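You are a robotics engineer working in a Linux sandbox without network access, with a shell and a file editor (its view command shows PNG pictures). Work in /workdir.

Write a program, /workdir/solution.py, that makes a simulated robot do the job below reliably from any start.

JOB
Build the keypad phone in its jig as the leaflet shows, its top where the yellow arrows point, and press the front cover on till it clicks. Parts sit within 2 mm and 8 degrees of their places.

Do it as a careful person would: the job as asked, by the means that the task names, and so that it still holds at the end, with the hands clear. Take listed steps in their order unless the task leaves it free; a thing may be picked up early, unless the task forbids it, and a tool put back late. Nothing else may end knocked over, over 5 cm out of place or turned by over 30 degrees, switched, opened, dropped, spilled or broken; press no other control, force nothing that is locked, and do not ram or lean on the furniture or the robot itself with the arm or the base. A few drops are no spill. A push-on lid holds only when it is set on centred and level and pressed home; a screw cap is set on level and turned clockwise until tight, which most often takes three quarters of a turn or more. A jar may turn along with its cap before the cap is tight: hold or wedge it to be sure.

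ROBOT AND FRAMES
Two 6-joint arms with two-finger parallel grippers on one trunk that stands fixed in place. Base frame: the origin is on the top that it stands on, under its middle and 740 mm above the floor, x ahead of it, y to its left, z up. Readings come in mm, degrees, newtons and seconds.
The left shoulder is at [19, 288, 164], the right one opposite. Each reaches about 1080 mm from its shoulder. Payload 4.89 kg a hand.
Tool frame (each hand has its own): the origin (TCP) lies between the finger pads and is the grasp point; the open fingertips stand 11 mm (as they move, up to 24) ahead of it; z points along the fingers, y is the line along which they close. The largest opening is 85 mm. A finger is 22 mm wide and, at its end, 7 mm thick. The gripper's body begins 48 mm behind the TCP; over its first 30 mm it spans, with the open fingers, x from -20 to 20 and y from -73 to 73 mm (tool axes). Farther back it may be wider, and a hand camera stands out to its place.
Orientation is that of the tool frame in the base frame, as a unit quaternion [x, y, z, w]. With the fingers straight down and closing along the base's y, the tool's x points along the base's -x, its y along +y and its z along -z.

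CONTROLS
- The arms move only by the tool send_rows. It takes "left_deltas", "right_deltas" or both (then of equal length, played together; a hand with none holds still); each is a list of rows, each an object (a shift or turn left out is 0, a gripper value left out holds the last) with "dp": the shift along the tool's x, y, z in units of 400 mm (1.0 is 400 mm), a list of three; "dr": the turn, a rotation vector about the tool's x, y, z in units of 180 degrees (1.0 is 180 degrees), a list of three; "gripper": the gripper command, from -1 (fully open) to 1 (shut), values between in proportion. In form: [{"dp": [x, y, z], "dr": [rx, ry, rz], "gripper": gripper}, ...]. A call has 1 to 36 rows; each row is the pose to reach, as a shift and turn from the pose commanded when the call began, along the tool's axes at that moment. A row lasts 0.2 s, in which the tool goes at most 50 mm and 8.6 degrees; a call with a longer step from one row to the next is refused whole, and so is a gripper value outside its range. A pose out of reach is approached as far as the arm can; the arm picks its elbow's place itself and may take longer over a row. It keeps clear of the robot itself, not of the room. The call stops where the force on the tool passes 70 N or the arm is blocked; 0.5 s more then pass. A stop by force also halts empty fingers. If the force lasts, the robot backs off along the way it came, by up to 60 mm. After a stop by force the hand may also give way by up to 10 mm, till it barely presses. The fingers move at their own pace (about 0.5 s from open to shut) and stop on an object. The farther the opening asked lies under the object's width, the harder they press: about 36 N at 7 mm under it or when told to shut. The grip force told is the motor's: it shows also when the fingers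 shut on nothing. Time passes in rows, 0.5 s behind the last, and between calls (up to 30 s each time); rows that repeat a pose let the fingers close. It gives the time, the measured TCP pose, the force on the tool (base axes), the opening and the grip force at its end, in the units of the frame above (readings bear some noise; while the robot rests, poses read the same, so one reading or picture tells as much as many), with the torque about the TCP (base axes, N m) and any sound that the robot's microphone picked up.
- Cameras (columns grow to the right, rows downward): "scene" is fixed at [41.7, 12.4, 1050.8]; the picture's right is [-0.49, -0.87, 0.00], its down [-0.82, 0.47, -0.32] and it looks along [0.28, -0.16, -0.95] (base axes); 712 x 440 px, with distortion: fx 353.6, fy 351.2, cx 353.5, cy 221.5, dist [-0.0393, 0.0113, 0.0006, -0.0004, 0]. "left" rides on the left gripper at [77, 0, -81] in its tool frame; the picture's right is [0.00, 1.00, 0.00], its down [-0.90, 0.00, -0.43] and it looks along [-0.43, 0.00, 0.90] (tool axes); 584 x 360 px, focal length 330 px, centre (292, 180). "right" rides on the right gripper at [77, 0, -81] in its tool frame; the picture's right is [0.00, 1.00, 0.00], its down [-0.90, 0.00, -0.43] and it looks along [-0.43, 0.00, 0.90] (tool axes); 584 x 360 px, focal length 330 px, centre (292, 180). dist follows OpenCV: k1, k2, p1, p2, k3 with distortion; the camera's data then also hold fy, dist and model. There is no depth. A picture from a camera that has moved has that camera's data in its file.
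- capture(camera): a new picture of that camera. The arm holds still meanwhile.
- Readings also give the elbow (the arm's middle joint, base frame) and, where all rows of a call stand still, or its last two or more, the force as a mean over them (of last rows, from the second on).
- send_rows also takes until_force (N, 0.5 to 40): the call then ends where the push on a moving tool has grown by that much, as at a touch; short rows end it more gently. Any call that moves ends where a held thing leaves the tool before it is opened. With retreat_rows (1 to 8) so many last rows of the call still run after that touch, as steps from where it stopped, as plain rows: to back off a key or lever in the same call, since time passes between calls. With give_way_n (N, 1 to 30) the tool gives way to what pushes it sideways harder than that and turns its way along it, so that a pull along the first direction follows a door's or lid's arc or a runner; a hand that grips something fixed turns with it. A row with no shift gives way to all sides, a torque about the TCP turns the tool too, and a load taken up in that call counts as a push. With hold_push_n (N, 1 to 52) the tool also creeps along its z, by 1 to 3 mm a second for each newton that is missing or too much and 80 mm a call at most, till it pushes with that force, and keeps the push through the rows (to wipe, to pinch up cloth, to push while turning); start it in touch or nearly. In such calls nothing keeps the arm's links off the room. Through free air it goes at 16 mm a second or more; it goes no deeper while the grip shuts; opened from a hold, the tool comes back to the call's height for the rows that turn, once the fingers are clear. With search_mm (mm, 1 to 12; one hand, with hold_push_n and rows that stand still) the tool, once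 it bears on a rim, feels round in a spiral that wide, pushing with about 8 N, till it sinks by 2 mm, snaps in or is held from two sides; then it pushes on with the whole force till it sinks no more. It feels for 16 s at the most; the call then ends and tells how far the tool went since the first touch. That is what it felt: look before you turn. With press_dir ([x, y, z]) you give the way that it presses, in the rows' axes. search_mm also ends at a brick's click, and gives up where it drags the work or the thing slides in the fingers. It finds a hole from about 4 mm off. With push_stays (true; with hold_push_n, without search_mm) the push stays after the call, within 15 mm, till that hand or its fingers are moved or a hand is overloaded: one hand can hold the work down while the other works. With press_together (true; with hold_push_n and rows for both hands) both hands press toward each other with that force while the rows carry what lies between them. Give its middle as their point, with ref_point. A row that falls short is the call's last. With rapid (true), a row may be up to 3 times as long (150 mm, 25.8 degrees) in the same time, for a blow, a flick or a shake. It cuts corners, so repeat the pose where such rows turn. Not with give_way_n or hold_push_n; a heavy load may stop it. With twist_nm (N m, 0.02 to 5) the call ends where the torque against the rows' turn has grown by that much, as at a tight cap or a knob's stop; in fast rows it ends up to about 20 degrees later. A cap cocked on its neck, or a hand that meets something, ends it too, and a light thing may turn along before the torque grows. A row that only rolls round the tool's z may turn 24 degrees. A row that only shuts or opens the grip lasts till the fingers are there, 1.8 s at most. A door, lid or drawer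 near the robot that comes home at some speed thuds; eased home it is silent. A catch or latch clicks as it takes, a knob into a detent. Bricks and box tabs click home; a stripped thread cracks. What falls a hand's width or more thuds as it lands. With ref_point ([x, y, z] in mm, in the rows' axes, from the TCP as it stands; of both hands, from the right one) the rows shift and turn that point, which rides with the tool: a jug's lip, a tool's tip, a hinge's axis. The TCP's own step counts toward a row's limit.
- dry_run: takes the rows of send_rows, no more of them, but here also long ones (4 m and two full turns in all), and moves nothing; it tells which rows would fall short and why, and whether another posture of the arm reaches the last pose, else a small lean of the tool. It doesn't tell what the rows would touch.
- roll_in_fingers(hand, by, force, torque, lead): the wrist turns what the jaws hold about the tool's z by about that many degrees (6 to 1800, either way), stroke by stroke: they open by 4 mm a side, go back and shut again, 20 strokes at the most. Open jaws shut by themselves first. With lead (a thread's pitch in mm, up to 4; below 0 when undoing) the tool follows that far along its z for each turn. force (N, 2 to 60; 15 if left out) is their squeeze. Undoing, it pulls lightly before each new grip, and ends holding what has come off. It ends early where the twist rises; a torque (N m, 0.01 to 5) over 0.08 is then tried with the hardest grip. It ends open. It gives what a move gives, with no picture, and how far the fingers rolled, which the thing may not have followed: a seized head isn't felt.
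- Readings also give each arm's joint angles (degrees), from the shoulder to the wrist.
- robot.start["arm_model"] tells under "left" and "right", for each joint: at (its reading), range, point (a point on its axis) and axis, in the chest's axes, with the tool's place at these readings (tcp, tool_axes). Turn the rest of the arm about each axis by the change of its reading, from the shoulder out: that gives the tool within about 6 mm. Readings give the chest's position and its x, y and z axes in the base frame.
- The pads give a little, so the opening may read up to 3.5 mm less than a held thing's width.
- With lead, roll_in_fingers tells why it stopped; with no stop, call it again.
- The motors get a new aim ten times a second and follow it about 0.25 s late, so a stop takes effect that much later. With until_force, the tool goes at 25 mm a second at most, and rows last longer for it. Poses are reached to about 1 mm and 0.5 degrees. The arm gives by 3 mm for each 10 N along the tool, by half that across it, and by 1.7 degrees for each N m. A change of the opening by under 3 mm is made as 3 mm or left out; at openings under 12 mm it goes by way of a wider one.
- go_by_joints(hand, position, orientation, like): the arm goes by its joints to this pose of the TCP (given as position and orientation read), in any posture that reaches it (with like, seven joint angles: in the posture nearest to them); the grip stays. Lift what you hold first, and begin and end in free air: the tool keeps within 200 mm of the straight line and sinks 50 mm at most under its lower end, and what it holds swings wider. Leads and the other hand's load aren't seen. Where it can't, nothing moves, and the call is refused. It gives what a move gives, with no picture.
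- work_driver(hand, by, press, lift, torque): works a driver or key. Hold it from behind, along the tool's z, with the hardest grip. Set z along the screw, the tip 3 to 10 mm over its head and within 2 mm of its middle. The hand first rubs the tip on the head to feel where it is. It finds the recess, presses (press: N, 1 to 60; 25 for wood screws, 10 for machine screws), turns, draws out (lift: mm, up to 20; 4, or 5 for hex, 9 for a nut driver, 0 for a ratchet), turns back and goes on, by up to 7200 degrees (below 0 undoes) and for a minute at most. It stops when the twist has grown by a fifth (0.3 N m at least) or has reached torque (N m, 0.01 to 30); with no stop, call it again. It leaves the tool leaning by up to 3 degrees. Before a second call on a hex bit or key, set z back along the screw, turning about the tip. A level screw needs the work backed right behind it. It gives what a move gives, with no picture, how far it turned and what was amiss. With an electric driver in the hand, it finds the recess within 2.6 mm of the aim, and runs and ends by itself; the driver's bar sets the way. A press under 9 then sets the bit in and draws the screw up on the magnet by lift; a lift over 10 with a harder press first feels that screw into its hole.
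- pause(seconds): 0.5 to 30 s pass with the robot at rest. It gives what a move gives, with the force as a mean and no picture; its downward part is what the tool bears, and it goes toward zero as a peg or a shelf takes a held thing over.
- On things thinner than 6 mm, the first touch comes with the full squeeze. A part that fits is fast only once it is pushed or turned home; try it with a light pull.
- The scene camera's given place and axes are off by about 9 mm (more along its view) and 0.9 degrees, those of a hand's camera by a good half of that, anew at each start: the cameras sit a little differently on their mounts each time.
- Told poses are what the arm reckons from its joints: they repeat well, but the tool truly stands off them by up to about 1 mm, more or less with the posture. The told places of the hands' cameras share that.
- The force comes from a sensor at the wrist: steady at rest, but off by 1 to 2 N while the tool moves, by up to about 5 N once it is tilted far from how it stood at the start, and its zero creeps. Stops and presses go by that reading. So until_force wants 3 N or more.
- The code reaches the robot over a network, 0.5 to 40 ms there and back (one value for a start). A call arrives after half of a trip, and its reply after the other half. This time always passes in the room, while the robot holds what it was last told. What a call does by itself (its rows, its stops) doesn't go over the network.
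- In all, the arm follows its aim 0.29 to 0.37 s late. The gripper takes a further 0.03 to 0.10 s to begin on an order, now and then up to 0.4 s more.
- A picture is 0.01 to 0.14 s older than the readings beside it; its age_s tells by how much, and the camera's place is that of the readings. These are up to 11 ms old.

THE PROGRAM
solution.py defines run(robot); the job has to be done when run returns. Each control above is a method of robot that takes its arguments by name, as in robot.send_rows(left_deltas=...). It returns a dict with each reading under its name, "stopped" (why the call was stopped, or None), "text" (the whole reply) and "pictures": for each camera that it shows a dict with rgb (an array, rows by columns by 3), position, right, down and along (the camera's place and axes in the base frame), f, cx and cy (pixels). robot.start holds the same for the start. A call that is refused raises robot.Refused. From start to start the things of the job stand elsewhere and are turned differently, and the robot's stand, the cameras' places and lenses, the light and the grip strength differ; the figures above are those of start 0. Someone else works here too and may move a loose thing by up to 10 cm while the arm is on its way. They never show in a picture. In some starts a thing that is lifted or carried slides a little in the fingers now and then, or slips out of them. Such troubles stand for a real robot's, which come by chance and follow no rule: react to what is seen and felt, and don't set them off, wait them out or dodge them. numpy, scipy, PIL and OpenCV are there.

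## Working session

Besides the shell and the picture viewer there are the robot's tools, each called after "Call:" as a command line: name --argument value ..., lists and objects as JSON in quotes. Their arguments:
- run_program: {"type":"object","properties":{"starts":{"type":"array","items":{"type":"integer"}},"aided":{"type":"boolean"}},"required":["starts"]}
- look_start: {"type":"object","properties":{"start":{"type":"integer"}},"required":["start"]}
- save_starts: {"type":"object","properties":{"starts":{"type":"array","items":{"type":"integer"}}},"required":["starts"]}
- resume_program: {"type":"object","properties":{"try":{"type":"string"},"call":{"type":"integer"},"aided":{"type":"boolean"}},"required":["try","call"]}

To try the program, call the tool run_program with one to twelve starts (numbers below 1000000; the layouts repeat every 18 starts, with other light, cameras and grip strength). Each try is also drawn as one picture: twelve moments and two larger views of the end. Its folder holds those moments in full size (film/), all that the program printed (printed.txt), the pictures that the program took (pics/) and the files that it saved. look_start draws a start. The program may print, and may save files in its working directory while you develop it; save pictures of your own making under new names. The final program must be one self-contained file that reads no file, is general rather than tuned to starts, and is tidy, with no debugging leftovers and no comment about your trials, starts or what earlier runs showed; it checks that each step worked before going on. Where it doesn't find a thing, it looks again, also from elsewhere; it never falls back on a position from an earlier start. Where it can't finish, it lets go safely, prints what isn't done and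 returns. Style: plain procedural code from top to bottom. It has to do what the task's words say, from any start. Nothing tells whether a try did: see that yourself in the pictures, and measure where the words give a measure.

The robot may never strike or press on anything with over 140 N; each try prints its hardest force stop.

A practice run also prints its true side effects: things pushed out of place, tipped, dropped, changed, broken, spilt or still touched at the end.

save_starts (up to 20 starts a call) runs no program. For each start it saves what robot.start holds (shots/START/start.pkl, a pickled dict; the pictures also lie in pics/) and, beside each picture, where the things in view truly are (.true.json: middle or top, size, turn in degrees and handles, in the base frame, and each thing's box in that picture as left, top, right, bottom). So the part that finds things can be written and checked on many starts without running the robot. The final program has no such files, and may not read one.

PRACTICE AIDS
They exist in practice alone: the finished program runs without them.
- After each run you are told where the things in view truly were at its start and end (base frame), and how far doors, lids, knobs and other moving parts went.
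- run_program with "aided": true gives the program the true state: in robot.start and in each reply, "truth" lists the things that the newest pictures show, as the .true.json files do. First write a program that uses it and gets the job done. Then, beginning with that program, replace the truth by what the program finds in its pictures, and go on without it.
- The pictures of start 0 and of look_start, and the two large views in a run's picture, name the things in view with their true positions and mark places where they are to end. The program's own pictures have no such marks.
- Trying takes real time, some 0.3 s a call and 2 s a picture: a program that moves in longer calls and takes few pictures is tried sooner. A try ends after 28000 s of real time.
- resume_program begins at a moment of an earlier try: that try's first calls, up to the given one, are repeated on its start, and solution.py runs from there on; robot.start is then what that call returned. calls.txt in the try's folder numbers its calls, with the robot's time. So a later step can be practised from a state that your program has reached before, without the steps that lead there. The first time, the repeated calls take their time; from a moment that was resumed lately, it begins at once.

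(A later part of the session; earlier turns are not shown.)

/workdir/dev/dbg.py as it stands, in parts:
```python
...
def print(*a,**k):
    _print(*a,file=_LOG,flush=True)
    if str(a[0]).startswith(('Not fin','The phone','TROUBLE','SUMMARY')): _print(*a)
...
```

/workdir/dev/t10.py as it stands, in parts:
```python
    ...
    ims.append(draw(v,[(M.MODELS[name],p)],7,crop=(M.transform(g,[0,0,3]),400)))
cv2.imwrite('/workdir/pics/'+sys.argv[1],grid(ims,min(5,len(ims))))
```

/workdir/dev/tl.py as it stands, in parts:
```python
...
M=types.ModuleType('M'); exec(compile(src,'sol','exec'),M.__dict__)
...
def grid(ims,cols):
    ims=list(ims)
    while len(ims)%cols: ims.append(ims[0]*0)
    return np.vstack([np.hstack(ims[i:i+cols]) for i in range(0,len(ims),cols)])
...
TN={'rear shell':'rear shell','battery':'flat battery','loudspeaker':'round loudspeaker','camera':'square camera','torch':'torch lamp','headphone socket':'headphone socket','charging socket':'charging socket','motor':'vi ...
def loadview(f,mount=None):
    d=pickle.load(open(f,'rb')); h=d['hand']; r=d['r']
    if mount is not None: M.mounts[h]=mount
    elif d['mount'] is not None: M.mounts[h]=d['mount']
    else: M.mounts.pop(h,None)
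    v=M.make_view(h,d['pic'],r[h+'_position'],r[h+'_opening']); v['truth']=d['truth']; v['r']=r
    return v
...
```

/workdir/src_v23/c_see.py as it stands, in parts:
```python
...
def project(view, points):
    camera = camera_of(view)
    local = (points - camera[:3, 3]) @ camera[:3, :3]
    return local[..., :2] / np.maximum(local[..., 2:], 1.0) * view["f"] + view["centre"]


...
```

Call:
run_program --starts '[2,7,23,27,28,30,31,32,33,34]' --aided true

```text
start 2: the program ran to its end; ended at 560 s after 489 calls; force stops 0; side effects: none; picture: runs/025_start2/film.png
truly, at the start (base frame, mm): rear shell middle [256.0, 26.0, 19.0], turned -88.0 degrees; flat battery middle [221.0, 195.0, 16.0], turned -88.0 degrees; round loudspeaker middle [285.0, 222.0, 16.0], turned -88.0 degrees; square camera middle [286.0, 177.0, 16.0], turned -88.0 degrees; torch lamp middle [349.0, 74.0, 16.0], turned -88.0 degrees; headphone socket middle [348.0, 124.0, 16.0], turned -88.0 degrees; charging socket middle [346.0, 173.0, 16.0], turned -88.0 degrees; vibration motor middle [345.0, 223.0, 16.0], turned -88.0 degrees; main board middle [253.0, 106.0, 14.0], turned -88.0 degrees; display middle [233.0, -340.0, 15.0], turned -83.0 degrees; earpiece middle [315.0, -392.0, 15.0], turned -83.0 degrees; call key strip middle [241.0, -401.0, 16.0], turned -83.0 degrees; number keypad middle [308.0, -330.0, 16.0], turned -83.0 degrees; front cover middle [261.0, -233.0, 10.0], turned 85.0 degrees; leaflet middle [567.0, -58.0, 133.0], turned -96.0 degrees; parts board middle [285.0, -315.0, 7.0], turned -83.0 degrees
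truly, at the end (base frame, mm): rear shell middle [322.0, -100.0, 28.0], turned -90.0 degrees; flat battery middle [308.0, -99.0, 26.0], turned -90.0 degrees; round loudspeaker middle [350.0, -90.0, 26.0], turned -89.0 degrees; square camera middle [352.0, -113.0, 26.0], turned -90.0 degrees; headphone socket middle [348.0, 124.0, 16.0], turned -88.0 degrees; charging socket middle [346.0, 174.0, 16.0], turned -88.0 degrees; vibration motor middle [345.0, 223.0, 16.0], turned -88.0 degrees; main board middle [253.0, 106.0, 14.0], turned -88.0 degrees; display middle [233.0, -340.0, 15.0], turned -83.0 degrees; earpiece middle [315.0, -392.0, 15.0], turned -83.0 degrees; call key strip middle [241.0, -401.0, 16.0], turned -83.0 degrees; number keypad middle [308.0, -330.0, 16.0], turned -83.0 degrees; front cover middle [261.0, -233.0, 10.0], turned 85.0 degrees; leaflet middle [567.0, -58.0, 133.0], turned -96.0 degrees; parts board middle [285.0, -315.0, 7.0], turned -83.0 degrees; parts board middle [278.0, 116.0, 7.0], turned -88.0 degrees
solution.py:213: RuntimeWarning: invalid value encountered in sqrt
  return np.sqrt(57.0 ** 2 - (opening / 2 - 5.5) ** 2) - 32.6
Not finished: the torch was not found. Still to be fitted: ['torch', 'headphone socket', 'charging socket', 'motor', 'main board', 'display', 'earpiece', 'call key strip', 'keypad', 'front cover']

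start 7: the program ran to its end; ended at 924 s after 765 calls; force stops 0; side effects: none; picture: runs/025_start7/film.png
truly, at the start (base frame, mm): rear shell middle [256.0, 100.0, 19.0], turned -65.0 degrees; flat battery middle [156.0, 241.0, 16.0], turned -65.0 degrees; round loudspeaker middle [204.0, 291.0, 16.0], turned -65.0 degrees; main board middle [222.0, 172.0, 14.0], turned -65.0 degrees; display middle [190.0, -284.0, 15.0], turned -98.0 degrees; call key strip middle [182.0, -346.0, 16.0], turned -98.0 degrees; number keypad middle [265.0, -294.0, 16.0], turned -98.0 degrees; front cover middle [282.0, -187.0, 10.0], turned 100.0 degrees; leaflet middle [510.0, -180.0, 133.0], turned -93.0 degrees; parts board middle [240.0, 192.0, 7.0], turned -65.0 degrees
truly, at the end (base frame, mm): rear shell middle [272.0, -50.0, 28.0], turned -90.0 degrees; main board middle [272.0, -49.0, 31.0], turned -90.0 degrees; display middle [295.0, -50.0, 32.0], turned -90.0 degrees; call key strip middle [261.0, -49.0, 34.0], turned -90.0 degrees; number keypad middle [233.0, -50.0, 34.0], turned -90.0 degrees; front cover middle [272.0, -49.0, 31.0], turned -90.0 degrees; parts board middle [247.0, -274.0, 7.0], turned -98.0 degrees; leaflet middle [510.0, -180.0, 133.0], turned -93.0 degrees; parts board middle [240.0, 192.0, 7.0], turned -65.0 degrees
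solution.py:213: RuntimeWarning: invalid value encountered in sqrt
  return np.sqrt(57.0 ** 2 - (opening / 2 - 5.5) ** 2) - 32.6
Not finished: the front cover did not click home. Still to be fitted: []

start 23: the program ran to its end; ended at 889 s after 748 calls; force stops 0; side effects: none; picture: runs/025_start23/film.png
truly, at the start (base frame, mm): rear shell middle [214.0, 119.0, 19.0], turned -84.0 degrees; flat battery middle [168.0, 285.0, 16.0], turned -84.0 degrees; round loudspeaker middle [230.0, 316.0, 16.0], turned -84.0 degrees; main board middle [207.0, 198.0, 14.0], turned -84.0 degrees; display middle [227.0, -273.0, 15.0], turned -90.0 degrees; call key strip middle [227.0, -335.0, 16.0], turned -90.0 degrees; number keypad middle [302.0, -273.0, 16.0], turned -90.0 degrees; front cover middle [347.0, -152.0, 11.0], turned -50.0 degrees; leaflet middle [571.0, -69.0, 133.0], turned -91.0 degrees; parts board middle [282.0, -255.0, 7.0], turned -90.0 degrees
truly, at the end (base frame, mm): rear shell middle [272.0, -50.0, 28.0], turned -90.0 degrees; main board middle [273.0, -49.0, 31.0], turned -90.0 degrees; display middle [295.0, -50.0, 32.0], turned -90.0 degrees; call key strip middle [262.0, -50.0, 34.0], turned -90.0 degrees; number keypad middle [234.0, -49.0, 34.0], turned -90.0 degrees; front cover middle [272.0, -50.0, 31.0], turned -91.0 degrees; parts board middle [282.0, -255.0, 7.0], turned -90.0 degrees; parts board middle [230.0, 211.0, 7.0], turned -84.0 degrees; leaflet middle [571.0, -69.0, 133.0], turned -91.0 degrees
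solution.py:213: RuntimeWarning: invalid value encountered in sqrt
  return np.sqrt(57.0 ** 2 - (opening / 2 - 5.5) ** 2) - 32.6
The phone is built and its cover has clicked home.

start 27: the program ran to its end; ended at 518 s after 530 calls; force stops 0; side effects: none; picture: runs/025_start27/film.png
truly, at the start (base frame, mm): rear shell middle [95.0, 121.0, 19.0], turned -87.0 degrees; flat battery middle [56.0, 290.0, 16.0], turned -87.0 degrees; main board middle [91.0, 201.0, 14.0], turned -87.0 degrees; display middle [141.0, -218.0, 15.0], turned -87.0 degrees; call key strip middle [145.0, -279.0, 16.0], turned -87.0 degrees; number keypad middle [216.0, -213.0, 16.0], turned -87.0 degrees; front cover middle [171.0, -136.0, 10.0], turned -87.0 degrees; leaflet middle [479.0, 104.0, 133.0], turned -84.0 degrees; parts board middle [195.0, -196.0, 7.0], turned -87.0 degrees
truly, at the end (base frame, mm): rear shell middle [222.0, 0.0, 28.0], turned -90.0 degrees; flat battery middle [209.0, 1.0, 26.0], turned -90.0 degrees; round loudspeaker middle [250.0, 10.0, 26.0], turned -91.0 degrees; square camera middle [218.0, 69.0, 3.0], turned 67.0 degrees; main board middle [91.0, 201.0, 14.0], turned -87.0 degrees; display middle [141.0, -218.0, 15.0], turned -87.0 degrees; call key strip middle [145.0, -279.0, 16.0], turned -87.0 degrees; number keypad middle [216.0, -213.0, 16.0], turned -87.0 degrees; front cover middle [171.0, -136.0, 10.0], turned -87.0 degrees; leaflet middle [479.0, 104.0, 133.0], turned -84.0 degrees; parts board middle [195.0, -196.0, 7.0], turned -87.0 degrees; parts board middle [115.0, 213.0, 7.0], turned -87.0 degrees
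solution.py:213: RuntimeWarning: invalid value encountered in sqrt
  return np.sqrt(57.0 ** 2 - (opening / 2 - 5.5) ** 2) - 32.6
Not finished: the camera was not found. Still to be fitted: ['camera', 'torch', 'headphone socket', 'charging socket', 'motor', 'main board', 'display', 'earpiece', 'call key strip', 'keypad', 'front cover']

start 28: the program ran to its end; ended at 889 s after 756 calls; force stops 1, the hardest at 70 N; side effects: none; picture: runs/025_start28/film.png
truly, at the start (base frame, mm): rear shell middle [280.0, 118.0, 19.0], turned -95.0 degrees; flat battery middle [264.0, 290.0, 16.0], turned -95.0 degrees; round loudspeaker middle [331.0, 309.0, 16.0], turned -95.0 degrees; main board middle [287.0, 197.0, 14.0], turned -95.0 degrees; display middle [203.0, -255.0, 15.0], turned -90.0 degrees; call key strip middle [203.0, -317.0, 16.0], turned -90.0 degrees; number keypad middle [278.0, -255.0, 16.0], turned -90.0 degrees; front cover middle [326.0, -123.0, 9.0], turned 98.0 degrees; leaflet middle [576.0, 14.0, 133.0], turned -96.0 degrees
truly, at the end (base frame, mm): rear shell middle [322.0, -1.0, 28.0], turned -90.0 degrees; main board middle [322.0, 0.0, 31.0], turned -90.0 degrees; display middle [345.0, 0.0, 32.0], turned -90.0 degrees; call key strip middle [311.0, 0.0, 34.0], turned -90.0 degrees; number keypad middle [283.0, 0.0, 34.0], turned -90.0 degrees; front cover middle [322.0, -1.0, 31.0], turned -90.0 degrees; parts board middle [313.0, 205.0, 7.0], turned -95.0 degrees; leaflet middle [576.0, 14.0, 133.0], turned -96.0 degrees; parts board middle [258.0, -237.0, 7.0], turned -90.0 degrees
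solution.py:213: RuntimeWarning: invalid value encountered in sqrt
  return np.sqrt(57.0 ** 2 - (opening / 2 - 5.5) ** 2) - 32.6
The phone is built and its cover has clicked home.

start 30: the program ran to its end; ended at 1051 s after 842 calls; force stops 0; side effects: none; picture: runs/025_start30/film.png
truly, at the start (base frame, mm): rear shell middle [294.0, 75.0, 19.0], turned -96.0 degrees; flat battery middle [284.0, 247.0, 16.0], turned -96.0 degrees; round loudspeaker middle [351.0, 265.0, 16.0], turned -96.0 degrees; square camera middle [346.0, 220.0, 16.0], turned -96.0 degrees; torch lamp middle [394.0, 109.0, 16.0], turned -96.0 degrees; headphone socket middle [399.0, 159.0, 16.0], turned -96.0 degrees; charging socket middle [405.0, 208.0, 16.0], turned -96.0 degrees; vibration motor middle [411.0, 258.0, 16.0], turned -96.0 degrees; main board middle [303.0, 154.0, 14.0], turned -96.0 degrees; display middle [287.0, -381.0, 15.0], turned -74.0 degrees; earpiece middle [376.0, -419.0, 15.0], turned -74.0 degrees; call key strip middle [305.0, -440.0, 16.0], turned -74.0 degrees; number keypad middle [359.0, -359.0, 16.0], turned -74.0 degrees; front cover middle [298.0, -294.0, 10.0], turned -74.0 degrees; leaflet middle [613.0, -24.0, 133.0], turned -86.0 degrees; parts board middle [329.0, 161.0, 7.0], turned -96.0 degrees
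truly, at the end (base frame, mm): rear shell middle [322.0, -100.0, 28.0], turned -90.0 degrees; main board middle [322.0, -99.0, 31.0], turned -90.0 degrees; display middle [345.0, -99.0, 32.0], turned -90.0 degrees; call key strip middle [311.0, -99.0, 34.0], turned -90.0 degrees; number keypad middle [283.0, -99.0, 34.0], turned -90.0 degrees; front cover middle [322.0, -100.0, 31.0], turned -90.0 degrees; parts board middle [335.0, -348.0, 7.0], turned -74.0 degrees; parts board middle [329.0, 161.0, 7.0], turned -96.0 degrees; leaflet middle [613.0, -24.0, 133.0], turned -86.0 degrees
solution.py:213: RuntimeWarning: invalid value encountered in sqrt
  return np.sqrt(57.0 ** 2 - (opening / 2 - 5.5) ** 2) - 32.6
The phone is built and its cover has clicked home.

start 31: the program ran to its end; ended at 909 s after 767 calls; force stops 0; side effects: none; picture: runs/025_start31/film.png
truly, at the start (base frame, mm): rear shell middle [245.0, 34.0, 19.0], turned -64.0 degrees; flat battery middle [144.0, 174.0, 16.0], turned -64.0 degrees; round loudspeaker middle [192.0, 225.0, 16.0], turned -64.0 degrees; square camera middle [211.0, 184.0, 16.0], turned -64.0 degrees; torch lamp middle [311.0, 116.0, 16.0], turned -64.0 degrees; headphone socket middle [289.0, 161.0, 16.0], turned -64.0 degrees; charging socket middle [268.0, 206.0, 16.0], turned -64.0 degrees; vibration motor middle [246.0, 251.0, 16.0], turned -64.0 degrees; main board middle [210.0, 106.0, 14.0], turned -64.0 degrees; display middle [215.0, -354.0, 15.0], turned -80.0 degrees; earpiece middle [300.0, -401.0, 15.0], turned -80.0 degrees; call key strip middle [226.0, -415.0, 16.0], turned -80.0 degrees; number keypad middle [289.0, -340.0, 16.0], turned -80.0 degrees; front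 cover middle [302.0, -249.0, 10.0], turned 86.0 degrees; leaflet middle [576.0, -104.0, 133.0], turned -105.0 degrees; parts board middle [266.0, -326.0, 7.0], turned -80.0 degrees
truly, at the end (base frame, mm): rear shell middle [322.0, -100.0, 28.0], turned -90.0 degrees; main board middle [322.0, -99.0, 31.0], turned -90.0 degrees; display middle [346.0, -99.0, 32.0], turned -90.0 degrees; call key strip middle [312.0, -99.0, 34.0], turned -90.0 degrees; number keypad middle [284.0, -100.0, 34.0], turned -90.0 degrees; front cover middle [322.0, -100.0, 31.0], turned -90.0 degrees; leaflet middle [576.0, -104.0, 133.0], turned -105.0 degrees; parts board middle [266.0, -326.0, 7.0], turned -80.0 degrees; parts board middle [229.0, 126.0, 7.0], turned -64.0 degrees
solution.py:213: RuntimeWarning: invalid value encountered in sqrt
  return np.sqrt(57.0 ** 2 - (opening / 2 - 5.5) ** 2) - 32.6
The phone is built and its cover has clicked home.

start 32: the program ran to its end; ended at 935 s after 774 calls; force stops 1, the hardest at 70 N; side effects: none; picture: runs/025_start32/film.png
truly, at the start (base frame, mm): rear shell middle [189.0, 68.0, 19.0], turned -104.0 degrees; flat battery middle [202.0, 241.0, 16.0], turned -104.0 degrees; round loudspeaker middle [271.0, 249.0, 16.0], turned -104.0 degrees; main board middle [209.0, 146.0, 14.0], turned -104.0 degrees; display middle [221.0, -379.0, 15.0], turned -71.0 degrees; call key strip middle [241.0, -437.0, 16.0], turned -71.0 degrees; number keypad middle [291.0, -354.0, 16.0], turned -71.0 degrees; front cover middle [227.0, -292.0, 10.0], turned -71.0 degrees; leaflet middle [603.0, -146.0, 133.0], turned -84.0 degrees; parts board middle [267.0, -344.0, 7.0], turned -71.0 degrees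; parts board middle [236.0, 149.0, 7.0], turned -104.0 degrees
truly, at the end (base frame, mm): rear shell middle [322.0, -100.0, 28.0], turned -90.0 degrees; main board middle [321.0, -101.0, 31.0], turned -90.0 degrees; display middle [344.0, -101.0, 32.0], turned -90.0 degrees; call key strip middle [311.0, -101.0, 34.0], turned -90.0 degrees; number keypad middle [283.0, -101.0, 34.0], turned -90.0 degrees; front cover middle [322.0, -100.0, 31.0], turned -90.0 degrees; leaflet middle [603.0, -146.0, 133.0], turned -84.0 degrees; parts board middle [267.0, -344.0, 7.0], turned -71.0 degrees; parts board middle [236.0, 149.0, 7.0], turned -104.0 degrees
solution.py:213: RuntimeWarning: invalid value encountered in sqrt
  return np.sqrt(57.0 ** 2 - (opening / 2 - 5.5) ** 2) - 32.6
The phone is built and its cover has clicked home.

start 33: the program ran to its end; ended at 874 s after 751 calls; force stops 0; side effects: none; picture: runs/025_start33/film.png
truly, at the start (base frame, mm): rear shell middle [258.0, 105.0, 19.0], turned -83.0 degrees; flat battery middle [207.0, 270.0, 16.0], turned -83.0 degrees; round loudspeaker middle [269.0, 302.0, 16.0], turned -83.0 degrees; square camera middle [274.0, 258.0, 16.0], turned -83.0 degrees; torch lamp middle [347.0, 161.0, 16.0], turned -83.0 degrees; headphone socket middle [341.0, 211.0, 16.0], turned -83.0 degrees; vibration motor middle [328.0, 310.0, 16.0], turned -83.0 degrees; main board middle [248.0, 184.0, 14.0], turned -83.0 degrees; display middle [231.0, -304.0, 15.0], turned -66.0 degrees; call key strip middle [256.0, -361.0, 16.0], turned -66.0 degrees; number keypad middle [299.0, -273.0, 16.0], turned -66.0 degrees; front cover middle [229.0, -217.0, 10.0], turned -66.0 degrees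; leaflet middle [539.0, 68.0, 133.0], turned -88.0 degrees; parts board middle [272.0, 197.0, 7.0], turned -83.0 degrees; parts board middle [273.0, -265.0, 7.0], turned -66.0 degrees
truly, at the end (base frame, mm): rear shell middle [322.0, -51.0, 28.0], turned -90.0 degrees; main board middle [322.0, -50.0, 31.0], turned -90.0 degrees; display middle [345.0, -50.0, 32.0], turned -90.0 degrees; call key strip middle [312.0, -50.0, 34.0], turned -90.0 degrees; number keypad middle [284.0, -50.0, 34.0], turned -90.0 degrees; front cover middle [322.0, -51.0, 31.0], turned -90.0 degrees; leaflet middle [539.0, 68.0, 133.0], turned -88.0 degrees; parts board middle [273.0, -265.0, 7.0], turned -66.0 degrees; parts board middle [272.0, 197.0, 7.0], turned -83.0 degrees
solution.py:213: RuntimeWarning: invalid value encountered in sqrt
  return np.sqrt(57.0 ** 2 - (opening / 2 - 5.5) ** 2) - 32.6
The phone is built and its cover has clicked home.

start 34: the program ran to its end; ended at 1187 s after 994 calls; force stops 0; side effects: none; picture: runs/025_start34/film.png
truly, at the start (base frame, mm): rear shell middle [266.0, 57.0, 19.0], turned -91.0 degrees; flat battery middle [239.0, 228.0, 16.0], turned -91.0 degrees; round loudspeaker middle [304.0, 252.0, 16.0], turned -91.0 degrees; charging socket middle [363.0, 201.0, 16.0], turned -91.0 degrees; vibration motor middle [364.0, 251.0, 16.0], turned -91.0 degrees; main board middle [267.0, 137.0, 14.0], turned -91.0 degrees; display middle [198.0, -315.0, 15.0], turned -98.0 degrees; number keypad middle [273.0, -326.0, 16.0], turned -98.0 degrees; front cover middle [245.0, -241.0, 10.0], turned -98.0 degrees; leaflet middle [581.0, 8.0, 133.0], turned -80.0 degrees; parts board middle [292.0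, 147.0, 7.0], turned -91.0 degrees
truly, at the end (base frame, mm): rear shell middle [322.0, -100.0, 28.0], turned -90.0 degrees; main board middle [321.0, -100.0, 31.0], turned -90.0 degrees; display middle [344.0, -100.0, 32.0], turned -90.0 degrees; call key strip middle [311.0, -101.0, 34.0], turned -91.0 degrees; number keypad middle [283.0, -101.0, 34.0], turned -90.0 degrees; front cover middle [322.0, -100.0, 31.0], turned -90.0 degrees; parts board middle [255.0, -306.0, 7.0], turned -98.0 degrees; leaflet middle [581.0, 8.0, 133.0], turned -80.0 degrees; parts board middle [292.0, 147.0, 7.0], turned -91.0 degrees
solution.py:213: RuntimeWarning: invalid value encountered in sqrt
  return np.sqrt(57.0 ** 2 - (opening / 2 - 5.5) ** 2) - 32.6
The phone is built and its cover has clicked home.
```

```bash
cd /workdir; python3 dev/st.py 'runs/025*' 1
```

```text
025_start2 FAIL Not finished: the torch was not found. Still to be fitted: ['torch' | torch: G DROP NOPICK unseen unseen around unseen unseen unseen survey unseen unseen survey unseen unseen around unseen unseen unseen around unseen around
025_start23 OK | front cover: G c1.25 c1.35 c1.25 DROP c9.05 DROP c6.75 DROP c3.35 DROP c-0.05
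025_start27 FAIL Not finished: the camera was not found. Still to be fitted: ['camer | battery: G-15) aside G | loudspeaker: G30) NOPICK STOP G30) aside G | camera: G SLID(-1.50,0.92) DROP unseen around unseen survey survey around around around
025_start28 OK | battery: G DROP h2.52 h0.32 | loudspeaker: G h1.07 h1.37 h-0.13 | front cover: G c1.55 c1.35 c1.45 DROP c9.05 DROP c7.35 STOP c0.35
025_start30 OK | loudspeaker: G h1.27 h1.57 h0.17 | headphone socket: G aside G | charging socket: unseen G aside G | motor: G aside G | front cover: G c1.25 c1.05 c1.05 DROP c8.75 DROP c6.65 DROP c3.65 c-0.75
025_start31 OK | front cover: G c1.55 c1.65 c1.65 c0.05
025_start32 OK | charging socket: unseen G | front cover: G c1.25 c1.25 c1.35 DROP c8.75 DROP c6.55 DROP c2.65 STOP c0.25
025_start33 OK | charging socket: unseen G | front cover: G c1.55 c1.35 DROP c0.35
025_start34 OK | camera: G SLID(-1.50,0.96) DROP G DROP unseen around G G aside G | display: G DROP G NOPICK G aside G | call key strip: G DROP unseen around G | front cover: G SLID(-1.50,0.79) aside G c1.65 c1.75 DROP c0.55
025_start7 FAIL Not finished: the front cover did not click home. Still to be fitte | charging socket: unseen G | earpiece: G h0.77 h0.97 h0.67 | front cover: G c1.35 c1.35 DROP c0.35 DROP c8.95 DROP c6.75 DROP c3.35 DROP c2.95
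rear shell        pickz +0.33/0.26 q0.74 seatz +0.15 [-0.1 +0.6] slide 0.00 ncc 0.96 err mean [ 0.15  0.04 -0.06  0.05] max [0.55 0.31 0.35 0.31]
battery           pickz +0.10/0.35 q0.90 seatz -0.08 [-0.2 +2.5] slide 0.00 ncc 0.98 err mean [ 0.11  0.06  0.27 -0.23] max [0.51 0.61 0.43 0.62]
loudspeaker       pickz -0.27/0.29 q0.93 seatz -0.03 [-0.3 +1.3] slide 0.00 ncc 0.99 err mean [-0.05  0.24 -0.03 -0.15] max [1.61 1.17 0.62 0.63]
camera            pickz +0.19/1.02 q0.70 seatz -0.13 [-0.5 +0.2] slide 1.50 ncc 0.92 err mean [-0.15 -0.04  0.18 -0.64] max [0.7  0.69 0.93 2.61]
torch             pickz -0.47/0.31 q0.65 seatz -0.13 [-0.3 +0.2] slide 0.00 ncc 0.86 err mean [ 0.16 -0.14  0.41 -0.39] max [0.79 0.6  1.02 1.68]
headphone socket  pickz -0.23/0.40 q0.68 seatz -0.18 [-0.3 +0.1] slide 0.25 ncc 0.91 err mean [-1.02 -0.16  0.51 -0.66] max [1.6  1.53 1.3  1.31]
charging socket   pickz +0.50/0.52 q0.67 seatz -0.03 [-0.2 +0.2] slide 0.00 ncc 0.95 err mean [-0.25 -0.    0.08  1.03] max [1.19 0.98 0.48 2.55]
motor             pickz +0.22/0.34 q0.79 seatz -0.18 [-0.3 +0.4] slide 0.25 ncc 0.95 err mean [ 0.17  0.17 -0.13 -0.27] max [0.83 0.38 0.4  1.25]
main board        pickz -0.19/0.16 q0.74 seatz -0.19 [-0.4 +0.1] slide 0.00 ncc 0.92 err mean [ 0.14 -0.01 -0.14 -0.09] max [0.6  0.52 0.62 0.42]
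display           pickz -0.13/0.31 q0.63 seatz -0.20 [-0.4 +0.2] slide 0.00 ncc 0.95 err mean [ 0.04 -0.17  0.2   0.03] max [0.43 0.56 0.57 0.43]
earpiece          pickz -0.28/0.36 q0.75 seatz -0.33 [-0.4 +0.8] slide 0.00 ncc 0.99 err mean [ 0.26  0.04 -0.02  0.59] max [1.02 0.61 1.39 1.56]
call key strip    pickz +0.47/0.56 q0.64 seatz -0.01 [-0.2 +0.2] slide 0.25 ncc 0.92 err mean [ 0.43 -0.14 -0.2   0.22] max [1.16 0.31 1.1  0.92]
keypad            pickz +0.04/0.20 q0.55 seatz -0.11 [-0.2 +0.2] slide 0.50 ncc 0.90 err mean [0.06 0.08 0.2  0.22] max [0.78 0.48 0.52 0.55]
front cover       pickz +0.27/0.25 q0.76 seatz +1.45 [+1.2 +1.6] slide 1.50 ncc 0.69 err mean [ 0.44 -0.32  1.23 -0.01] max [0.64 0.71 1.72 0.72]
```

```bash
cd /workdir; for s in 7 28; do sed -n '/=== front cover done/,$p' runs/025_start$s/log.txt | cut -c1-260; done; sed -n '/----------- torch/,$p' runs/025_start2/log.txt | cut -c1-200 | head -24;  sed -n '/----------- camera/,$p' runs/025_start27/log.txt | cut -c1-200 | head -24
```

```text
[740 v139] fit_part =========== front cover done  TRUE [272.0, -50.0, 32.0] 0 t0 z[27.0, 37.0]
[745 v146] feel_top front cover 1.35 F [-0.5, 0.2, 0.9] TRUE [272.0, -50.0, 32.0] 0 t0 z[27.0, 37.0] 
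      ! call 746 {'heard': 'snap'} ([271.6 -51.1  58.5]) [[-2.1, 1.5, 14.4]]
      ! call 747 {'stopped': 'stopped in row 9 (left hand): the held thing left the tool; the commanded p', 'heard': 'pop'} ([271.  -49.8  60.1]) [[-0.5, 0.8, -0.7]]
      ! call 748 {'heard': 'snap'} ([270.4 -50.2  68.1]) [[0.1, 1.1, -1.6]]
      ! call 750 {'heard': 'pop'} ([270.4 -51.3  58.4]) [[-0.6, 0.1, 0.5]]
[750 v146] feel_top front cover 0.35 F [-0.6, 0.1, 0.5] TRUE [272.0, -49.0, 31.0] 0 t0 z[25.0, 37.0] 
      ! call 751 {'heard': 'snap'} ([270.6 -52.2  57.9]) [[-3.2, 1.9, 19.3]]
      ! call 753 {'stopped': 'stopped in row 2 (left hand): the held thing left the tool; the commanded p', 'heard': 'pop'} ([270.9 -50.   67. ]) [[-0.7, 0.2, -0.6]]
[753 v146] feel_top front cover 8.95 F [-0.7, 0.2, -0.6] TRUE [272.0, -49.0, 31.0] 0 t0 z[26.0, 37.0] 
      ! call 754 {'heard': 'snap'} ([270.9 -50.7  58.3]) [[-4.2, 4.6, 27.7]]
      ! call 756 {'stopped': 'stopped in row 3 (left hand): the held thing left the tool; the commanded p', 'heard': 'pop'} ([270.5 -49.6  64.8]) [[0.0, 0.6, -0.6]]
[756 v146] feel_top front cover 6.75 F [0.0, 0.6, -0.6] TRUE [272.0, -49.0, 31.0] 0 t0 z[26.0, 36.0] 
      ! call 757 {'heard': 'snap'} ([270.6 -50.7  55.8]) [[-4.7, 3.3, 32.3]]
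      ! call 759 {'stopped': 'stopped in row 3 (left hand): the held thing left the tool; the commanded p'} ([270.1 -49.   61.4]) [[-0.6, 1.3, -0.4]]
[759 v146] feel_top front cover 3.35 F [-0.6, 1.3, -0.4] TRUE [272.0, -49.0, 31.0] 0 t0 z[26.0, 36.0] 
      ! call 763 {'stopped': 'stopped in row 3 (left hand): the held thing left the tool; the commanded p'} ([270.7 -49.9  61. ]) [[-0.4, 0.1, -0.3]]
[763 v146] feel_top front cover 2.95 F [-0.4, 0.1, -0.3] TRUE [272.0, -49.0, 31.0] 0 t0 z[26.0, 36.0] 
Not finished: the front cover did not click home. Still to be fitted: []
[733 v138] fit_part =========== front cover done  TRUE [322.0, 0.0, 32.0] 0 t0 z[27.0, 37.0]
[738 v145] feel_top front cover 1.35 F [0.2, 0.3, 0.9] TRUE [322.0, 0.0, 32.0] 0 t0 z[27.0, 37.0] 
[743 v145] feel_top front cover 1.45 F [0.3, 0.1, 1.0] TRUE [322.0, 0.0, 32.0] 0 t0 z[27.0, 37.0] 
      ! call 744 {'heard': 'snap'} ([322.2  -0.1  57.5]) [[-1.8, 1.5, 19.9]]
      ! call 746 {'stopped': 'stopped in row 2 (left hand): the held thing left the tool; the commanded p'} ([321.6   0.6  66.9]) [[-0.5, -0.5, -0.2]]
[746 v145] feel_top front cover 9.05 F [-0.5, -0.5, -0.2] TRUE [322.0, 0.0, 31.0] 0 t0 z[26.0, 36.0] 
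      ! call 749 {'stopped': 'stopped in row 3 (left hand): the held thing left the tool; the commanded p'} ([320.8   0.3  65.2]) [[-0.5, -0.4, -0.1]]
[749 v145] feel_top front cover 7.35 F [-0.5, -0.4, -0.1] TRUE [322.0, 0.0, 31.0] 0 t0 z[26.0, 36.0] 
      ! call 750 {'stopped': 'stopped in row 12 (left hand): the force on the tool passed its limit at 70'} ([321.8  -0.7  58.4]) [[-1.1, -0.1, 3.6]]
[754 v145] feel_top front cover 0.35 F [-0.5, -0.1, 0.7] TRUE [322.0, -1.0, 31.0] 0 t0 z[26.0, 36.0] 
[755 v145] press_cover  
The phone is built and its cover has clicked home.
[288] ----------- torch
[291 v62] look_at_support <-0.10 0.36 22.00 | 0.1 t0.0>  TRUE [349.0, 74.0, 16.0] 2 t0 z[13.0, 18.0]
[297 v65] best_fit (0.95, <348.88 73.54 13.28 | 1.9 t0.0>) 
[297 v63] examine torch guess <349.01 73.83 13.00 | 2.0 t0.0> -> <348.88 73.54 13.28 | 1.9 t0.0>  TRUE [349.0, 74.0, 16.0] 2 t0 z[13.0, 18.0]
[299 v65] reach_for (90, 0) 
[302 v65] feel_top torch -0.41 F [0.8, 0.1, 0.9] TRUE [349.0, 74.0, 16.0] 2 t0 z[13.0, 18.0] 
      refine: hand-frame shift [0.21 0.05] yaw -1.3 q 0.76
[311 v66] lower err [ 0.05 -0.64  0.15] yaw -0.39 F [0.1, -0.3, 0.4] 
      ! call 312 {'stopped': 'stopped in row 1 (right hand): the held thing left the tool; the commanded '} ([349.   70.1  38.4]) [[0.2, -0.2, 0.7]]
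[314 v65] pick None opening 8.1 f 0.1  TRUE [372.0, 71.0, 8.0] -24 t180 z[5.0, 10.0]
[320 v66] examine torch guess <348.88 73.54 13.28 | 1.9 t0.0> -> None  TRUE [372.0, 71.0, 8.0] -24 t180 z[5.0, 10.0]
[338 v74] best_fit (0.34, <346.38 173.44 12.64 | -177.7 t0.0>) 
[338 v71] examine torch guess <340.10 167.80 25.00 | -167.6 t0.0> -> None  TRUE [372.0, 71.0, 8.0] -24 t180 z[5.0, 10.0]
[338 v68] look_around None  TRUE [372.0, 71.0, 8.0] -24 t180 z[5.0, 10.0]
[344 v74] examine torch guess <349.01 73.83 13.00 | 2.0 t0.0> -> None  TRUE [372.0, 71.0, 8.0] -24 t180 z[5.0, 10.0]
[354 v79] best_fit (0.30, <346.34 173.59 12.65 | 179.3 t0.0>) 
[354 v76] examine torch guess <345.61 173.76 13.00 | -176.1 t0.0> -> None  TRUE [372.0, 71.0, 8.0] -24 t180 z[5.0, 10.0]
[361 v79] examine torch guess <204.56 205.19 13.00 | 4.3 t0.0> -> None  TRUE [372.0, 71.0, 8.0] -24 t180 z[5.0, 10.0]
[379 v81] survey ('right', 6) 
[386 v87] examine torch guess <363.46 70.74 13.00 | 166.3 t0.0> -> None  TRUE [372.0, 71.0, 8.0] -24 t180 z[5.0, 10.0]
[392 v91] best_fit (0.28, <346.30 173.51 12.83 | 179.3 t0.0>) 
[392 v89] examine torch guess <345.21 173.77 13.00 | -177.1 t0.0> -> None  TRUE [372.0, 71.0, 8.0] -24 t180 z[5.0, 10.0]
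[414 v91] survey ('left', 6) 
[421 v97] examine torch guess <255.01 -347.48 13.00 | -1.3 t0.0> -> None  TRUE [372.0, 71.0, 8.0] -24 t180 z[5.0, 10.0]
[411] ----------- camera
[414 v64] look_at_support <0.67 0.09 22.00 | -0.2 t0.0> 
[420 v67] best_fit (0.77, <121.81 273.48 13.59 | 2.7 t0.0>) 
[420 v65] examine camera guess <120.77 273.48 13.00 | 3.9 t0.0> -> <121.81 273.48 13.59 | 2.7 t0.0>  TRUE [122.0, 273.0, 16.0] 3 t0 z[13.0, 18.0]
[422 v67] reach_for (90, 0) 
[425 v67] feel_top camera -0.02 F [0.5, 0.8, 1.7] TRUE [122.0, 273.0, 16.0] 3 t0 z[13.0, 18.0] 
      refine: hand-frame shift [ 0.04 -0.54] yaw 0.3 q 0.73
[434 v68] lower err [-0.35  0.26  0.34] yaw 0.07 F [0.5, 0.5, 0.3] 
[435 v67] pick <-0.35 -0.00 -26.03 | -90.0 t0.2> opening 10.1 f 20.0  TRUE [122.0, 273.0, 16.0] 4 t0 z[13.0, 18.0]
[439 v70] has_slid True (-1.50, 0.92) opening 10.1 at <251.37 -11.16 38.67 | -1.3 t0.2> TRUE [252.0, -12.0, 40.0] -1 t0 z[37.0, 42.0] 
      ! call 441 {'stopped': 'stopped in row 7 (right hand): the held thing left the tool; the commanded '} ([137.9  84.8  64.2]) [[0.7, 0.3, 0.6]]
[447 v70] examine camera guess <138.01 84.41 13.00 | 0.5 t0.0> -> None  TRUE [218.0, 69.0, 3.0] 157 t180 z[0.0, 5.0]
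[456 v72] look_around None  TRUE [218.0, 69.0, 3.0] 157 t180 z[0.0, 5.0]
[462 v75] examine camera guess <120.77 273.48 13.00 | 3.9 t0.0> -> None 
[480 v77] survey ('right', 6) 
[502 v83] survey ('left', 6) 
[511 v89] look_around None  TRUE [218.0, 69.0, 3.0] 157 t180 z[0.0, 5.0]
[520 v92] look_around None  TRUE [218.0, 69.0, 3.0] 157 t180 z[0.0, 5.0]
[529 v95] look_around None  TRUE [218.0, 69.0, 3.0] 157 t180 z[0.0, 5.0]
Not finished: the camera was not found. Still to be fitted: ['camera', 'torch', 'headphone socket', 'charging socket', 'motor', 'main board', 'display', 'earpiece', 'call key strip', 'keypad', 'front 
```

```bash
cd /workdir; for p in 'camera' 'display' 'call key strip' 'front cover'; do sed -n "/----------- $p/,/=== $p done/p" runs/025_start34/log.txt | grep -v 'best_fit\|look_at_support\|reach_for\|refine\|press_home\|note_placed' | sed 's/stopped in row/row/; s/(right hand): //; s/(left hand): //; s/; the commanded *p*//; s/guess <[^>]*>//' | cut -c1-170; done;  sed -n "/----------- battery/,/=== battery done/p" runs/025_start28/log.txt | grep -A3 -B2 'left the tool' | cut -c1-200
```

```text
[242] ----------- camera
[251 v55] examine camera  -> <302.05 206.77 11.90 | -0.6 t0.0>  TRUE [303.0, 207.0, 16.0] -1 t0 z[13.0, 18.0]
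[256 v57] feel_top camera -0.13 F [0.4, 0.1, 1.1] TRUE [303.0, 207.0, 16.0] -1 t0 z[13.0, 18.0] 
[262 v58] lower err [ 0.11 -0.1  -0.56] yaw 0.08 F [0.9, 0.1, 1.5] 
[263 v57] pick <0.06 -0.00 -25.13 | -90.0 t0.1> opening 9.9 f 19.7  TRUE [303.0, 207.0, 16.0] -1 t0 z[13.0, 18.0]
[267 v60] has_slid True (-1.50, 0.96) opening 9.9 at <349.55 -110.95 37.87 | -1.0 t0.4> TRUE [350.0, -111.0, 39.0] -1 t0 z[36.0, 42.0] 
      ! call 269 {'stopped': 'row 10 the held thing left the tool'} ([264.   58.4  62.3]) [[1.4, 0.0, 0.1]]
[275 v60] examine camera  -> <272.13 43.10 12.47 | -0.6 t0.0>  TRUE [273.0, 43.0, 16.0] -1 t0 z[13.0, 18.0]
[280 v62] feel_top camera -0.21 F [1.3, 0.2, 0.8] TRUE [273.0, 43.0, 16.0] -1 t0 z[13.0, 18.0] 
[289 v63] lower err [0.69 0.44 0.24] yaw -0.29 F [0.7, -0.4, 0.5] 
[290 v62] pick <-0.51 -0.00 -25.93 | -90.0 t0.2> opening 9.9 f 19.6  TRUE [273.0, 43.0, 16.0] -1 t0 z[13.0, 18.0]
      ! call 293 {'stopped': 'row 6 the held thing left the tool'} ([335.1 -81.4  62.6]) [[1.0, -0.5, 1.1]]
[302 v64] examine camera  -> None  TRUE [313.0, -34.0, 3.0] 0 t0 z[0.0, 5.0]
[317 v70] examine camera  -> <312.35 -34.19 -0.16 | -0.0 t0.0>  TRUE [313.0, -34.0, 3.0] 0 t0 z[0.0, 5.0]
[317 v67] look_around <312.35 -34.19 -0.16 | -0.0 t0.0>  TRUE [313.0, -34.0, 3.0] 0 t0 z[0.0, 5.0]
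[322 v72] feel_top camera 2.22 F [1.5, -0.3, 0.8] TRUE [313.0, -34.0, 3.0] 0 t0 z[0.0, 5.0] 
[331 v73] lower err [ 0.29 -0.73  3.64] yaw -0.44 F [0.6, -0.5, 1.8] 
[334 v73] lower err [-0.2  -0.23 -0.26] yaw -0.03 F [1.4, -0.2, 1.1] 
[335 v72] pick <-7.06 -0.00 -26.73 | -90.0 t0.0> opening 11.2 f 1.1  TRUE [310.0, -33.0, 3.0] 0 t0 z[0.0, 5.0]
[342 v74] examine camera  -> <310.63 -33.22 -0.84 | -0.2 t0.0>  TRUE [311.0, -33.0, 3.0] -1 t0 z[0.0, 5.0]
[347 v76] feel_top camera 2.91 F [1.4, 0.1, 1.2] TRUE [311.0, -33.0, 3.0] -1 t0 z[0.0, 5.0] 
[351 v77] lower err [-0.3   0.27  6.55] yaw -0.53 F [1.1, -0.5, 0.9] 
[356 v77] lower err [-0.32  0.07  0.05] yaw -0.36 F [0.9, -0.1, 1.3] 
[357 v76] pick <-6.89 -0.00 -25.79 | -90.0 t0.4> opening 9.9 f 19.3  TRUE [311.0, -33.0, 3.0] 0 t1 z[0.0, 6.0]
[363 v78] set_down <263.10 66.00 49.60 | 88.4 t0.4> 
[369 v78] examine camera  -> <263.28 58.71 12.42 | -1.4 t0.0>  TRUE [264.0, 59.0, 16.0] -2 t0 z[13.0, 18.0]
[374 v80] feel_top camera -0.36 F [0.4, 0.3, 1.5] TRUE [264.0, 59.0, 16.0] -2 t0 z[13.0, 18.0] 
[380 v81] lower err [ 0.05 -0.05  0.34] yaw 0.28 F [0.5, -0.7, 1.2] 
[381 v80] pick <0.34 -0.00 -26.03 | -90.0 t0.6> opening 9.9 f 19.3  TRUE [264.0, 59.0, 16.0] -2 t0 z[13.0, 18.0]
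[385 v83] has_slid False (0.00, 0.98) opening 9.9 at <350.04 -111.01 35.87 | -1.2 t0.2> TRUE [350.0, -111.0, 39.0] -2 t0 z[37.0, 42.0] 
[388 v83] lower err [-0.01  0.13  1.77] yaw 0.01 F [1.1, -0.1, 2.5] 
[393 v83] feel_top camera -0.23 F [1.7, 0.3, 1.5] TRUE [352.0, -113.0, 26.0] 0 t0 z[23.0, 29.0] 
[400 v83] examine camera  -> <351.76 -113.47 23.65 | -0.2 t0.0>  TRUE [352.0, -113.0, 26.0] 0 t0 z[24.0, 29.0]
[400 v54] fit_part =========== camera done  TRUE [352.0, -113.0, 26.0] 0 t0 z[24.0, 29.0]
[612] ----------- display
[625 v126] examine display  -> <198.29 -315.18 13.35 | -8.5 t0.0>  TRUE [198.0, -315.0, 15.0] -8 t0 z[13.0, 17.0]
[633 v129] feel_top display 0.04 F [-0.4, 0.1, 0.0] TRUE [198.0, -315.0, 15.0] -8 t0 z[13.0, 17.0] 
[641 v130] lower err [ 0.25  0.14 -0.19] yaw 0.16 F [-0.2, -0.1, -1.7] 
[642 v129] pick <-0.31 0.00 -22.90 | 0.0 t0.2> opening 38.0 f 17.8  TRUE [198.0, -315.0, 15.0] -8 t1 z[13.0, 17.0]
      ! call 645 {'stopped': 'row 3 the held thing left the tool'} ([ 234.9 -260.7   67.1]) [[-0.8, -0.2, -1.2]]
[651 v131] examine display  -> <210.13 -297.88 11.32 | -7.7 t17.0>  TRUE [210.0, -297.0, 12.0] -8 t17 z[5.0, 20.0]
[656 v133] feel_top display -0.62 F [-1.2, -0.6, 0.8] TRUE [210.0, -297.0, 12.0] -8 t17 z[5.0, 20.0] 
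[664 v134] lower err [-0.64  0.58  0.93] yaw 0.01 F [-1.3, -1.2, 1.4] 
[667 v133] pick None opening 36.9 f 0.0  TRUE [210.0, -300.0, 13.0] -7 t18 z[5.0, 20.0]
[673 v134] examine display  -> <210.29 -300.96 11.05 | -7.6 t17.6>  TRUE [210.0, -300.0, 13.0] -7 t18 z[5.0, 20.0]
[678 v136] feel_top display 0.08 F [-0.8, -0.4, 0.7] TRUE [210.0, -300.0, 13.0] -7 t18 z[5.0, 20.0] 
[687 v137] lower err [ 0.08 -0.59  0.19] yaw -0.32 F [-1.4, -0.1, -0.4] 
[688 v136] pick <0.49 -0.00 -22.24 | -90.0 t0.2> opening 46.0 f 17.8  TRUE [211.0, -300.0, 13.0] -7 t17 z[6.0, 20.0]
[694 v138] set_down <200.70 -315.10 47.00 | 81.1 t0.2> 
[700 v138] examine display  -> <201.09 -314.70 13.04 | -8.5 t0.0>  TRUE [201.0, -314.0, 15.0] -8 t0 z[13.0, 17.0]
[705 v140] feel_top display 0.35 F [-0.5, 0.0, 0.6] TRUE [201.0, -314.0, 15.0] -8 t0 z[13.0, 17.0] 
[712 v141] lower err [-0.01 -0.06  0.21] yaw -0.44 F [-0.4, -0.7, -0.9] 
[713 v140] pick <0.04 0.00 -23.40 | 0.0 t0.1> opening 38.0 f 18.1  TRUE [201.0, -315.0, 15.0] -8 t1 z[13.0, 17.0]
[717 v143] has_slid False (0.00, 0.99) opening 38.0 at <347.59 -98.96 44.90 | -1.6 t0.1> TRUE [348.0, -99.0, 47.0] -2 t1 z[45.0, 49.0] 
[722 v143] lower err [ 0.36 -0.39  0.9 ] yaw 0.20 F [-0.6, 1.4, 7.1] 
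[727 v143] feel_top display 0.20 F [-1.0, 0.3, 0.4] TRUE [345.0, -100.0, 32.0] 0 t0 z[30.0, 34.0] 
[734 v143] examine display  -> <345.16 -100.27 30.96 | -0.2 t0.0>  TRUE [345.0, -100.0, 32.0] 0 t0 z[31.0, 34.0]
[734 v125] fit_part =========== display done  TRUE [345.0, -100.0, 32.0] 0 t0 z[31.0, 34.0]
[780] ----------- call key strip
[799 v154] examine call key strip  -> <189.41 -377.57 13.33 | -8.2 t0.0>  TRUE [189.0, -378.0, 16.0] -8 t0 z[13.0, 19.0]
[806 v156] feel_top call key strip -0.24 F [0.4, 0.6, -0.5] TRUE [189.0, -378.0, 16.0] -8 t0 z[13.0, 19.0] 
[812 v157] lower err [-0.02 -0.25 -0.17] yaw 0.14 F [0.4, -0.2, -0.6] 
[813 v156] pick <-1.93 -0.00 -26.12 | -180.0 t0.1> opening 34.8 f 17.8  TRUE [189.0, -378.0, 16.0] -8 t0 z[13.0, 19.0]
      ! call 816 {'stopped': 'row 9 the held thing left the tool'} ([ 271.8 -191.2   69.9]) [[-0.7, -0.4, -1.6]]
[823 v158] examine call key strip  -> None  TRUE [267.0, -246.0, 19.0] 25 t0 z[16.0, 22.0]
[838 v163] examine call key strip  -> <267.21 -246.67 15.31 | 25.1 t0.0>  TRUE [267.0, -246.0, 19.0] 25 t0 z[16.0, 22.0]
[838 v160] look_around <267.21 -246.67 15.31 | 25.1 t0.0>  TRUE [267.0, -246.0, 19.0] 25 t0 z[16.0, 22.0]
[843 v165] feel_top call key strip 0.18 F [-0.8, 0.3, -0.3] TRUE [267.0, -247.0, 19.0] 25 t0 z[15.0, 22.0] 
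[848 v166] lower err [ 0.1  -0.35 -0.17] yaw -0.48 F [-1.3, 0.4, -1.3] 
[849 v165] pick <2.03 0.00 -25.82 | 0.0 t0.0> opening 35.1 f 17.8  TRUE [267.0, -247.0, 20.0] 25 t1 z[16.0, 23.0]
[853 v168] has_slid False (0.00, 0.98) opening 35.1 at <315.42 -99.42 44.58 | -1.4 t0.2> TRUE [315.0, -99.0, 49.0] 0 t1 z[45.0, 52.0] 
[856 v168] lower err [ 0.03  0.16 -0.11] yaw -0.14 F [-1.2, -0.6, -0.1] 
[861 v168] feel_top call key strip 0.09 F [-0.1, 0.8, -0.9] TRUE [312.0, -100.0, 34.0] 0 t0 z[30.0, 37.0] 
[868 v168] examine call key strip  -> <313.16 -100.22 29.94 | 0.6 t0.0>  TRUE [312.0, -100.0, 34.0] 0 t0 z[31.0, 37.0]
[868 v153] fit_part =========== call key strip done  TRUE [312.0, -100.0, 34.0] 0 t0 z[31.0, 37.0]
[913] ----------- front cover
[919 v178] examine front cover  -> <245.78 -237.65 5.09 | -9.5 t0.0>  TRUE [246.0, -237.0, 10.0] -9 t0 z[5.0, 16.0]
[924 v180] feel_top front cover 0.26 F [-0.1, -0.2, 0.0] TRUE [246.0, -237.0, 10.0] -9 t0 z[5.0, 16.0] 
[933 v181] lower err [-0.39 -0.06 -0.24] yaw 0.02 F [-0.5, 0.9, -0.7] 
[934 v180] pick <0.46 0.00 -24.35 | 0.0 t0.2> opening 54.1 f 17.9  TRUE [246.0, -238.0, 10.0] -9 t0 z[5.0, 16.0]
[938 v183] has_slid True (-1.50, 0.79) opening 54.1 at <324.11 -99.32 40.15 | -1.8 t0.3> TRUE [324.0, -99.0, 43.0] -2 t3 z[34.0, 51.0] 
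[943 v183] set_down <248.10 -237.00 43.40 | -10.3 t0.3> 
[949 v183] examine front cover  -> <248.69 -237.13 4.94 | -10.3 t0.0>  TRUE [249.0, -237.0, 10.0] -10 t0 z[5.0, 16.0]
[954 v185] feel_top front cover 0.61 F [-0.2, 0.8, 0.4] TRUE [249.0, -237.0, 10.0] -10 t0 z[5.0, 16.0] 
[963 v186] lower err [-0.53  0.52 -0.64] yaw 0.10 F [-0.4, 0.0, -1.2] 
[964 v185] pick <0.66 0.00 -24.25 | 0.0 t0.2> opening 54.1 f 17.8  TRUE [249.0, -236.0, 10.0] -10 t0 z[5.0, 16.0]
[968 v188] has_slid False (0.25, 0.90) opening 54.1 at <323.34 -98.25 38.75 | -1.5 t0.4> TRUE [324.0, -98.0, 44.0] -2 t0 z[38.0, 50.0] 
[970 v188] lower err [ 0.4  -0.09  1.85] yaw -0.00 F [0.0, -0.5, 0.6] 
[975 v188] feel_top front cover 1.65 F [-0.7, 0.3, -0.5] TRUE [322.0, -99.0, 32.0] 0 t0 z[27.0, 37.0] 
[982 v188] examine front cover  -> <321.86 -99.39 26.68 | -0.2 t0.0>  TRUE [322.0, -99.0, 32.0] 0 t0 z[27.0, 37.0]
[982 v178] fit_part =========== front cover done  TRUE [322.0, -99.0, 32.0] 0 t0 z[27.0, 37.0]
[175 v42] lower err [0.08 0.16 0.24] yaw -0.10 F [-0.1, 0.7, 1.0] 
[176 v41] pick <-0.01 -0.00 -23.08 | -90.0 t0.4> opening 50.0 f 24.5  TRUE [264.0, 290.0, 16.0] -5 t0 z[13.0, 18.0]
      ! call 179 {'stopped': 'stopped in row 14 (right hand): the held thing left the tool; the commanded'} ([306.6   1.2  59.4]) [[-0.5, 0.5, 0.2]]
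[185 v45] best_fit (0.75, <306.47 1.71 25.21 | 3.0 t0.0>) 
[185 v43] examine battery guess <306.50 1.16 23.30 | -0.8 t0.0> -> <306.47 1.71 25.21 | 3.0 t0.0>  TRUE [307.0, 2.0, 28.0] 5 t4 z[24.0, 32.0]
[190 v45] feel_top battery 2.52 F [-0.1, 0.8, 1.6] TRUE [307.0, 2.0, 28.0] 6 t0 z[25.0, 31.0] 
```

```bash
cd /workdir/dev; cat > t22.py <<'E'
# crops around the true place of a part: t22.py part pattern...
from tl import *
name=sys.argv[1].replace('_',' '); ims=[]
for pat in sys.argv[2:]:
  for f in sorted(glob.glob(pat)):
    v=loadview(f); t={t['name']:t for t in v['truth'] or []}.get(TN[name])
    if not t or t['tilt']<30: continue
    px=M.project(v,np.array(t['centre'],float))
    if not(20<px[0]<564 and 20<px[1]<340): continue
    im=cv2.getRectSubPix(np.clip(v['rgb'],0,255).astype(np.uint8),(70,70),tuple(px.tolist()))[::-1,::-1,::-1]
    ims.append(cv2.putText(cv2.resize(im,None,fx=4,fy=4,interpolation=cv2.INTER_CUBIC),f.split('/')[-1][:4],(3,14),0,.5,(0,0,255)))
cv2.imwrite('/workdir/pics/'+name[:3]+'.png',grid(ims[:12],6)); print(len(ims))
E
python3 t22.py torch '../runs/025_start2/v*'; python3 t22.py camera '../runs/025_start27/v*'; python3 -c "
import cv2,numpy as np
cv2.imwrite('../pics/g1.png',np.vstack([cv2.imread('../pics/tor.png'),cv2.imread('../pics/cam.png')]))"
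```

```text
15
15
```

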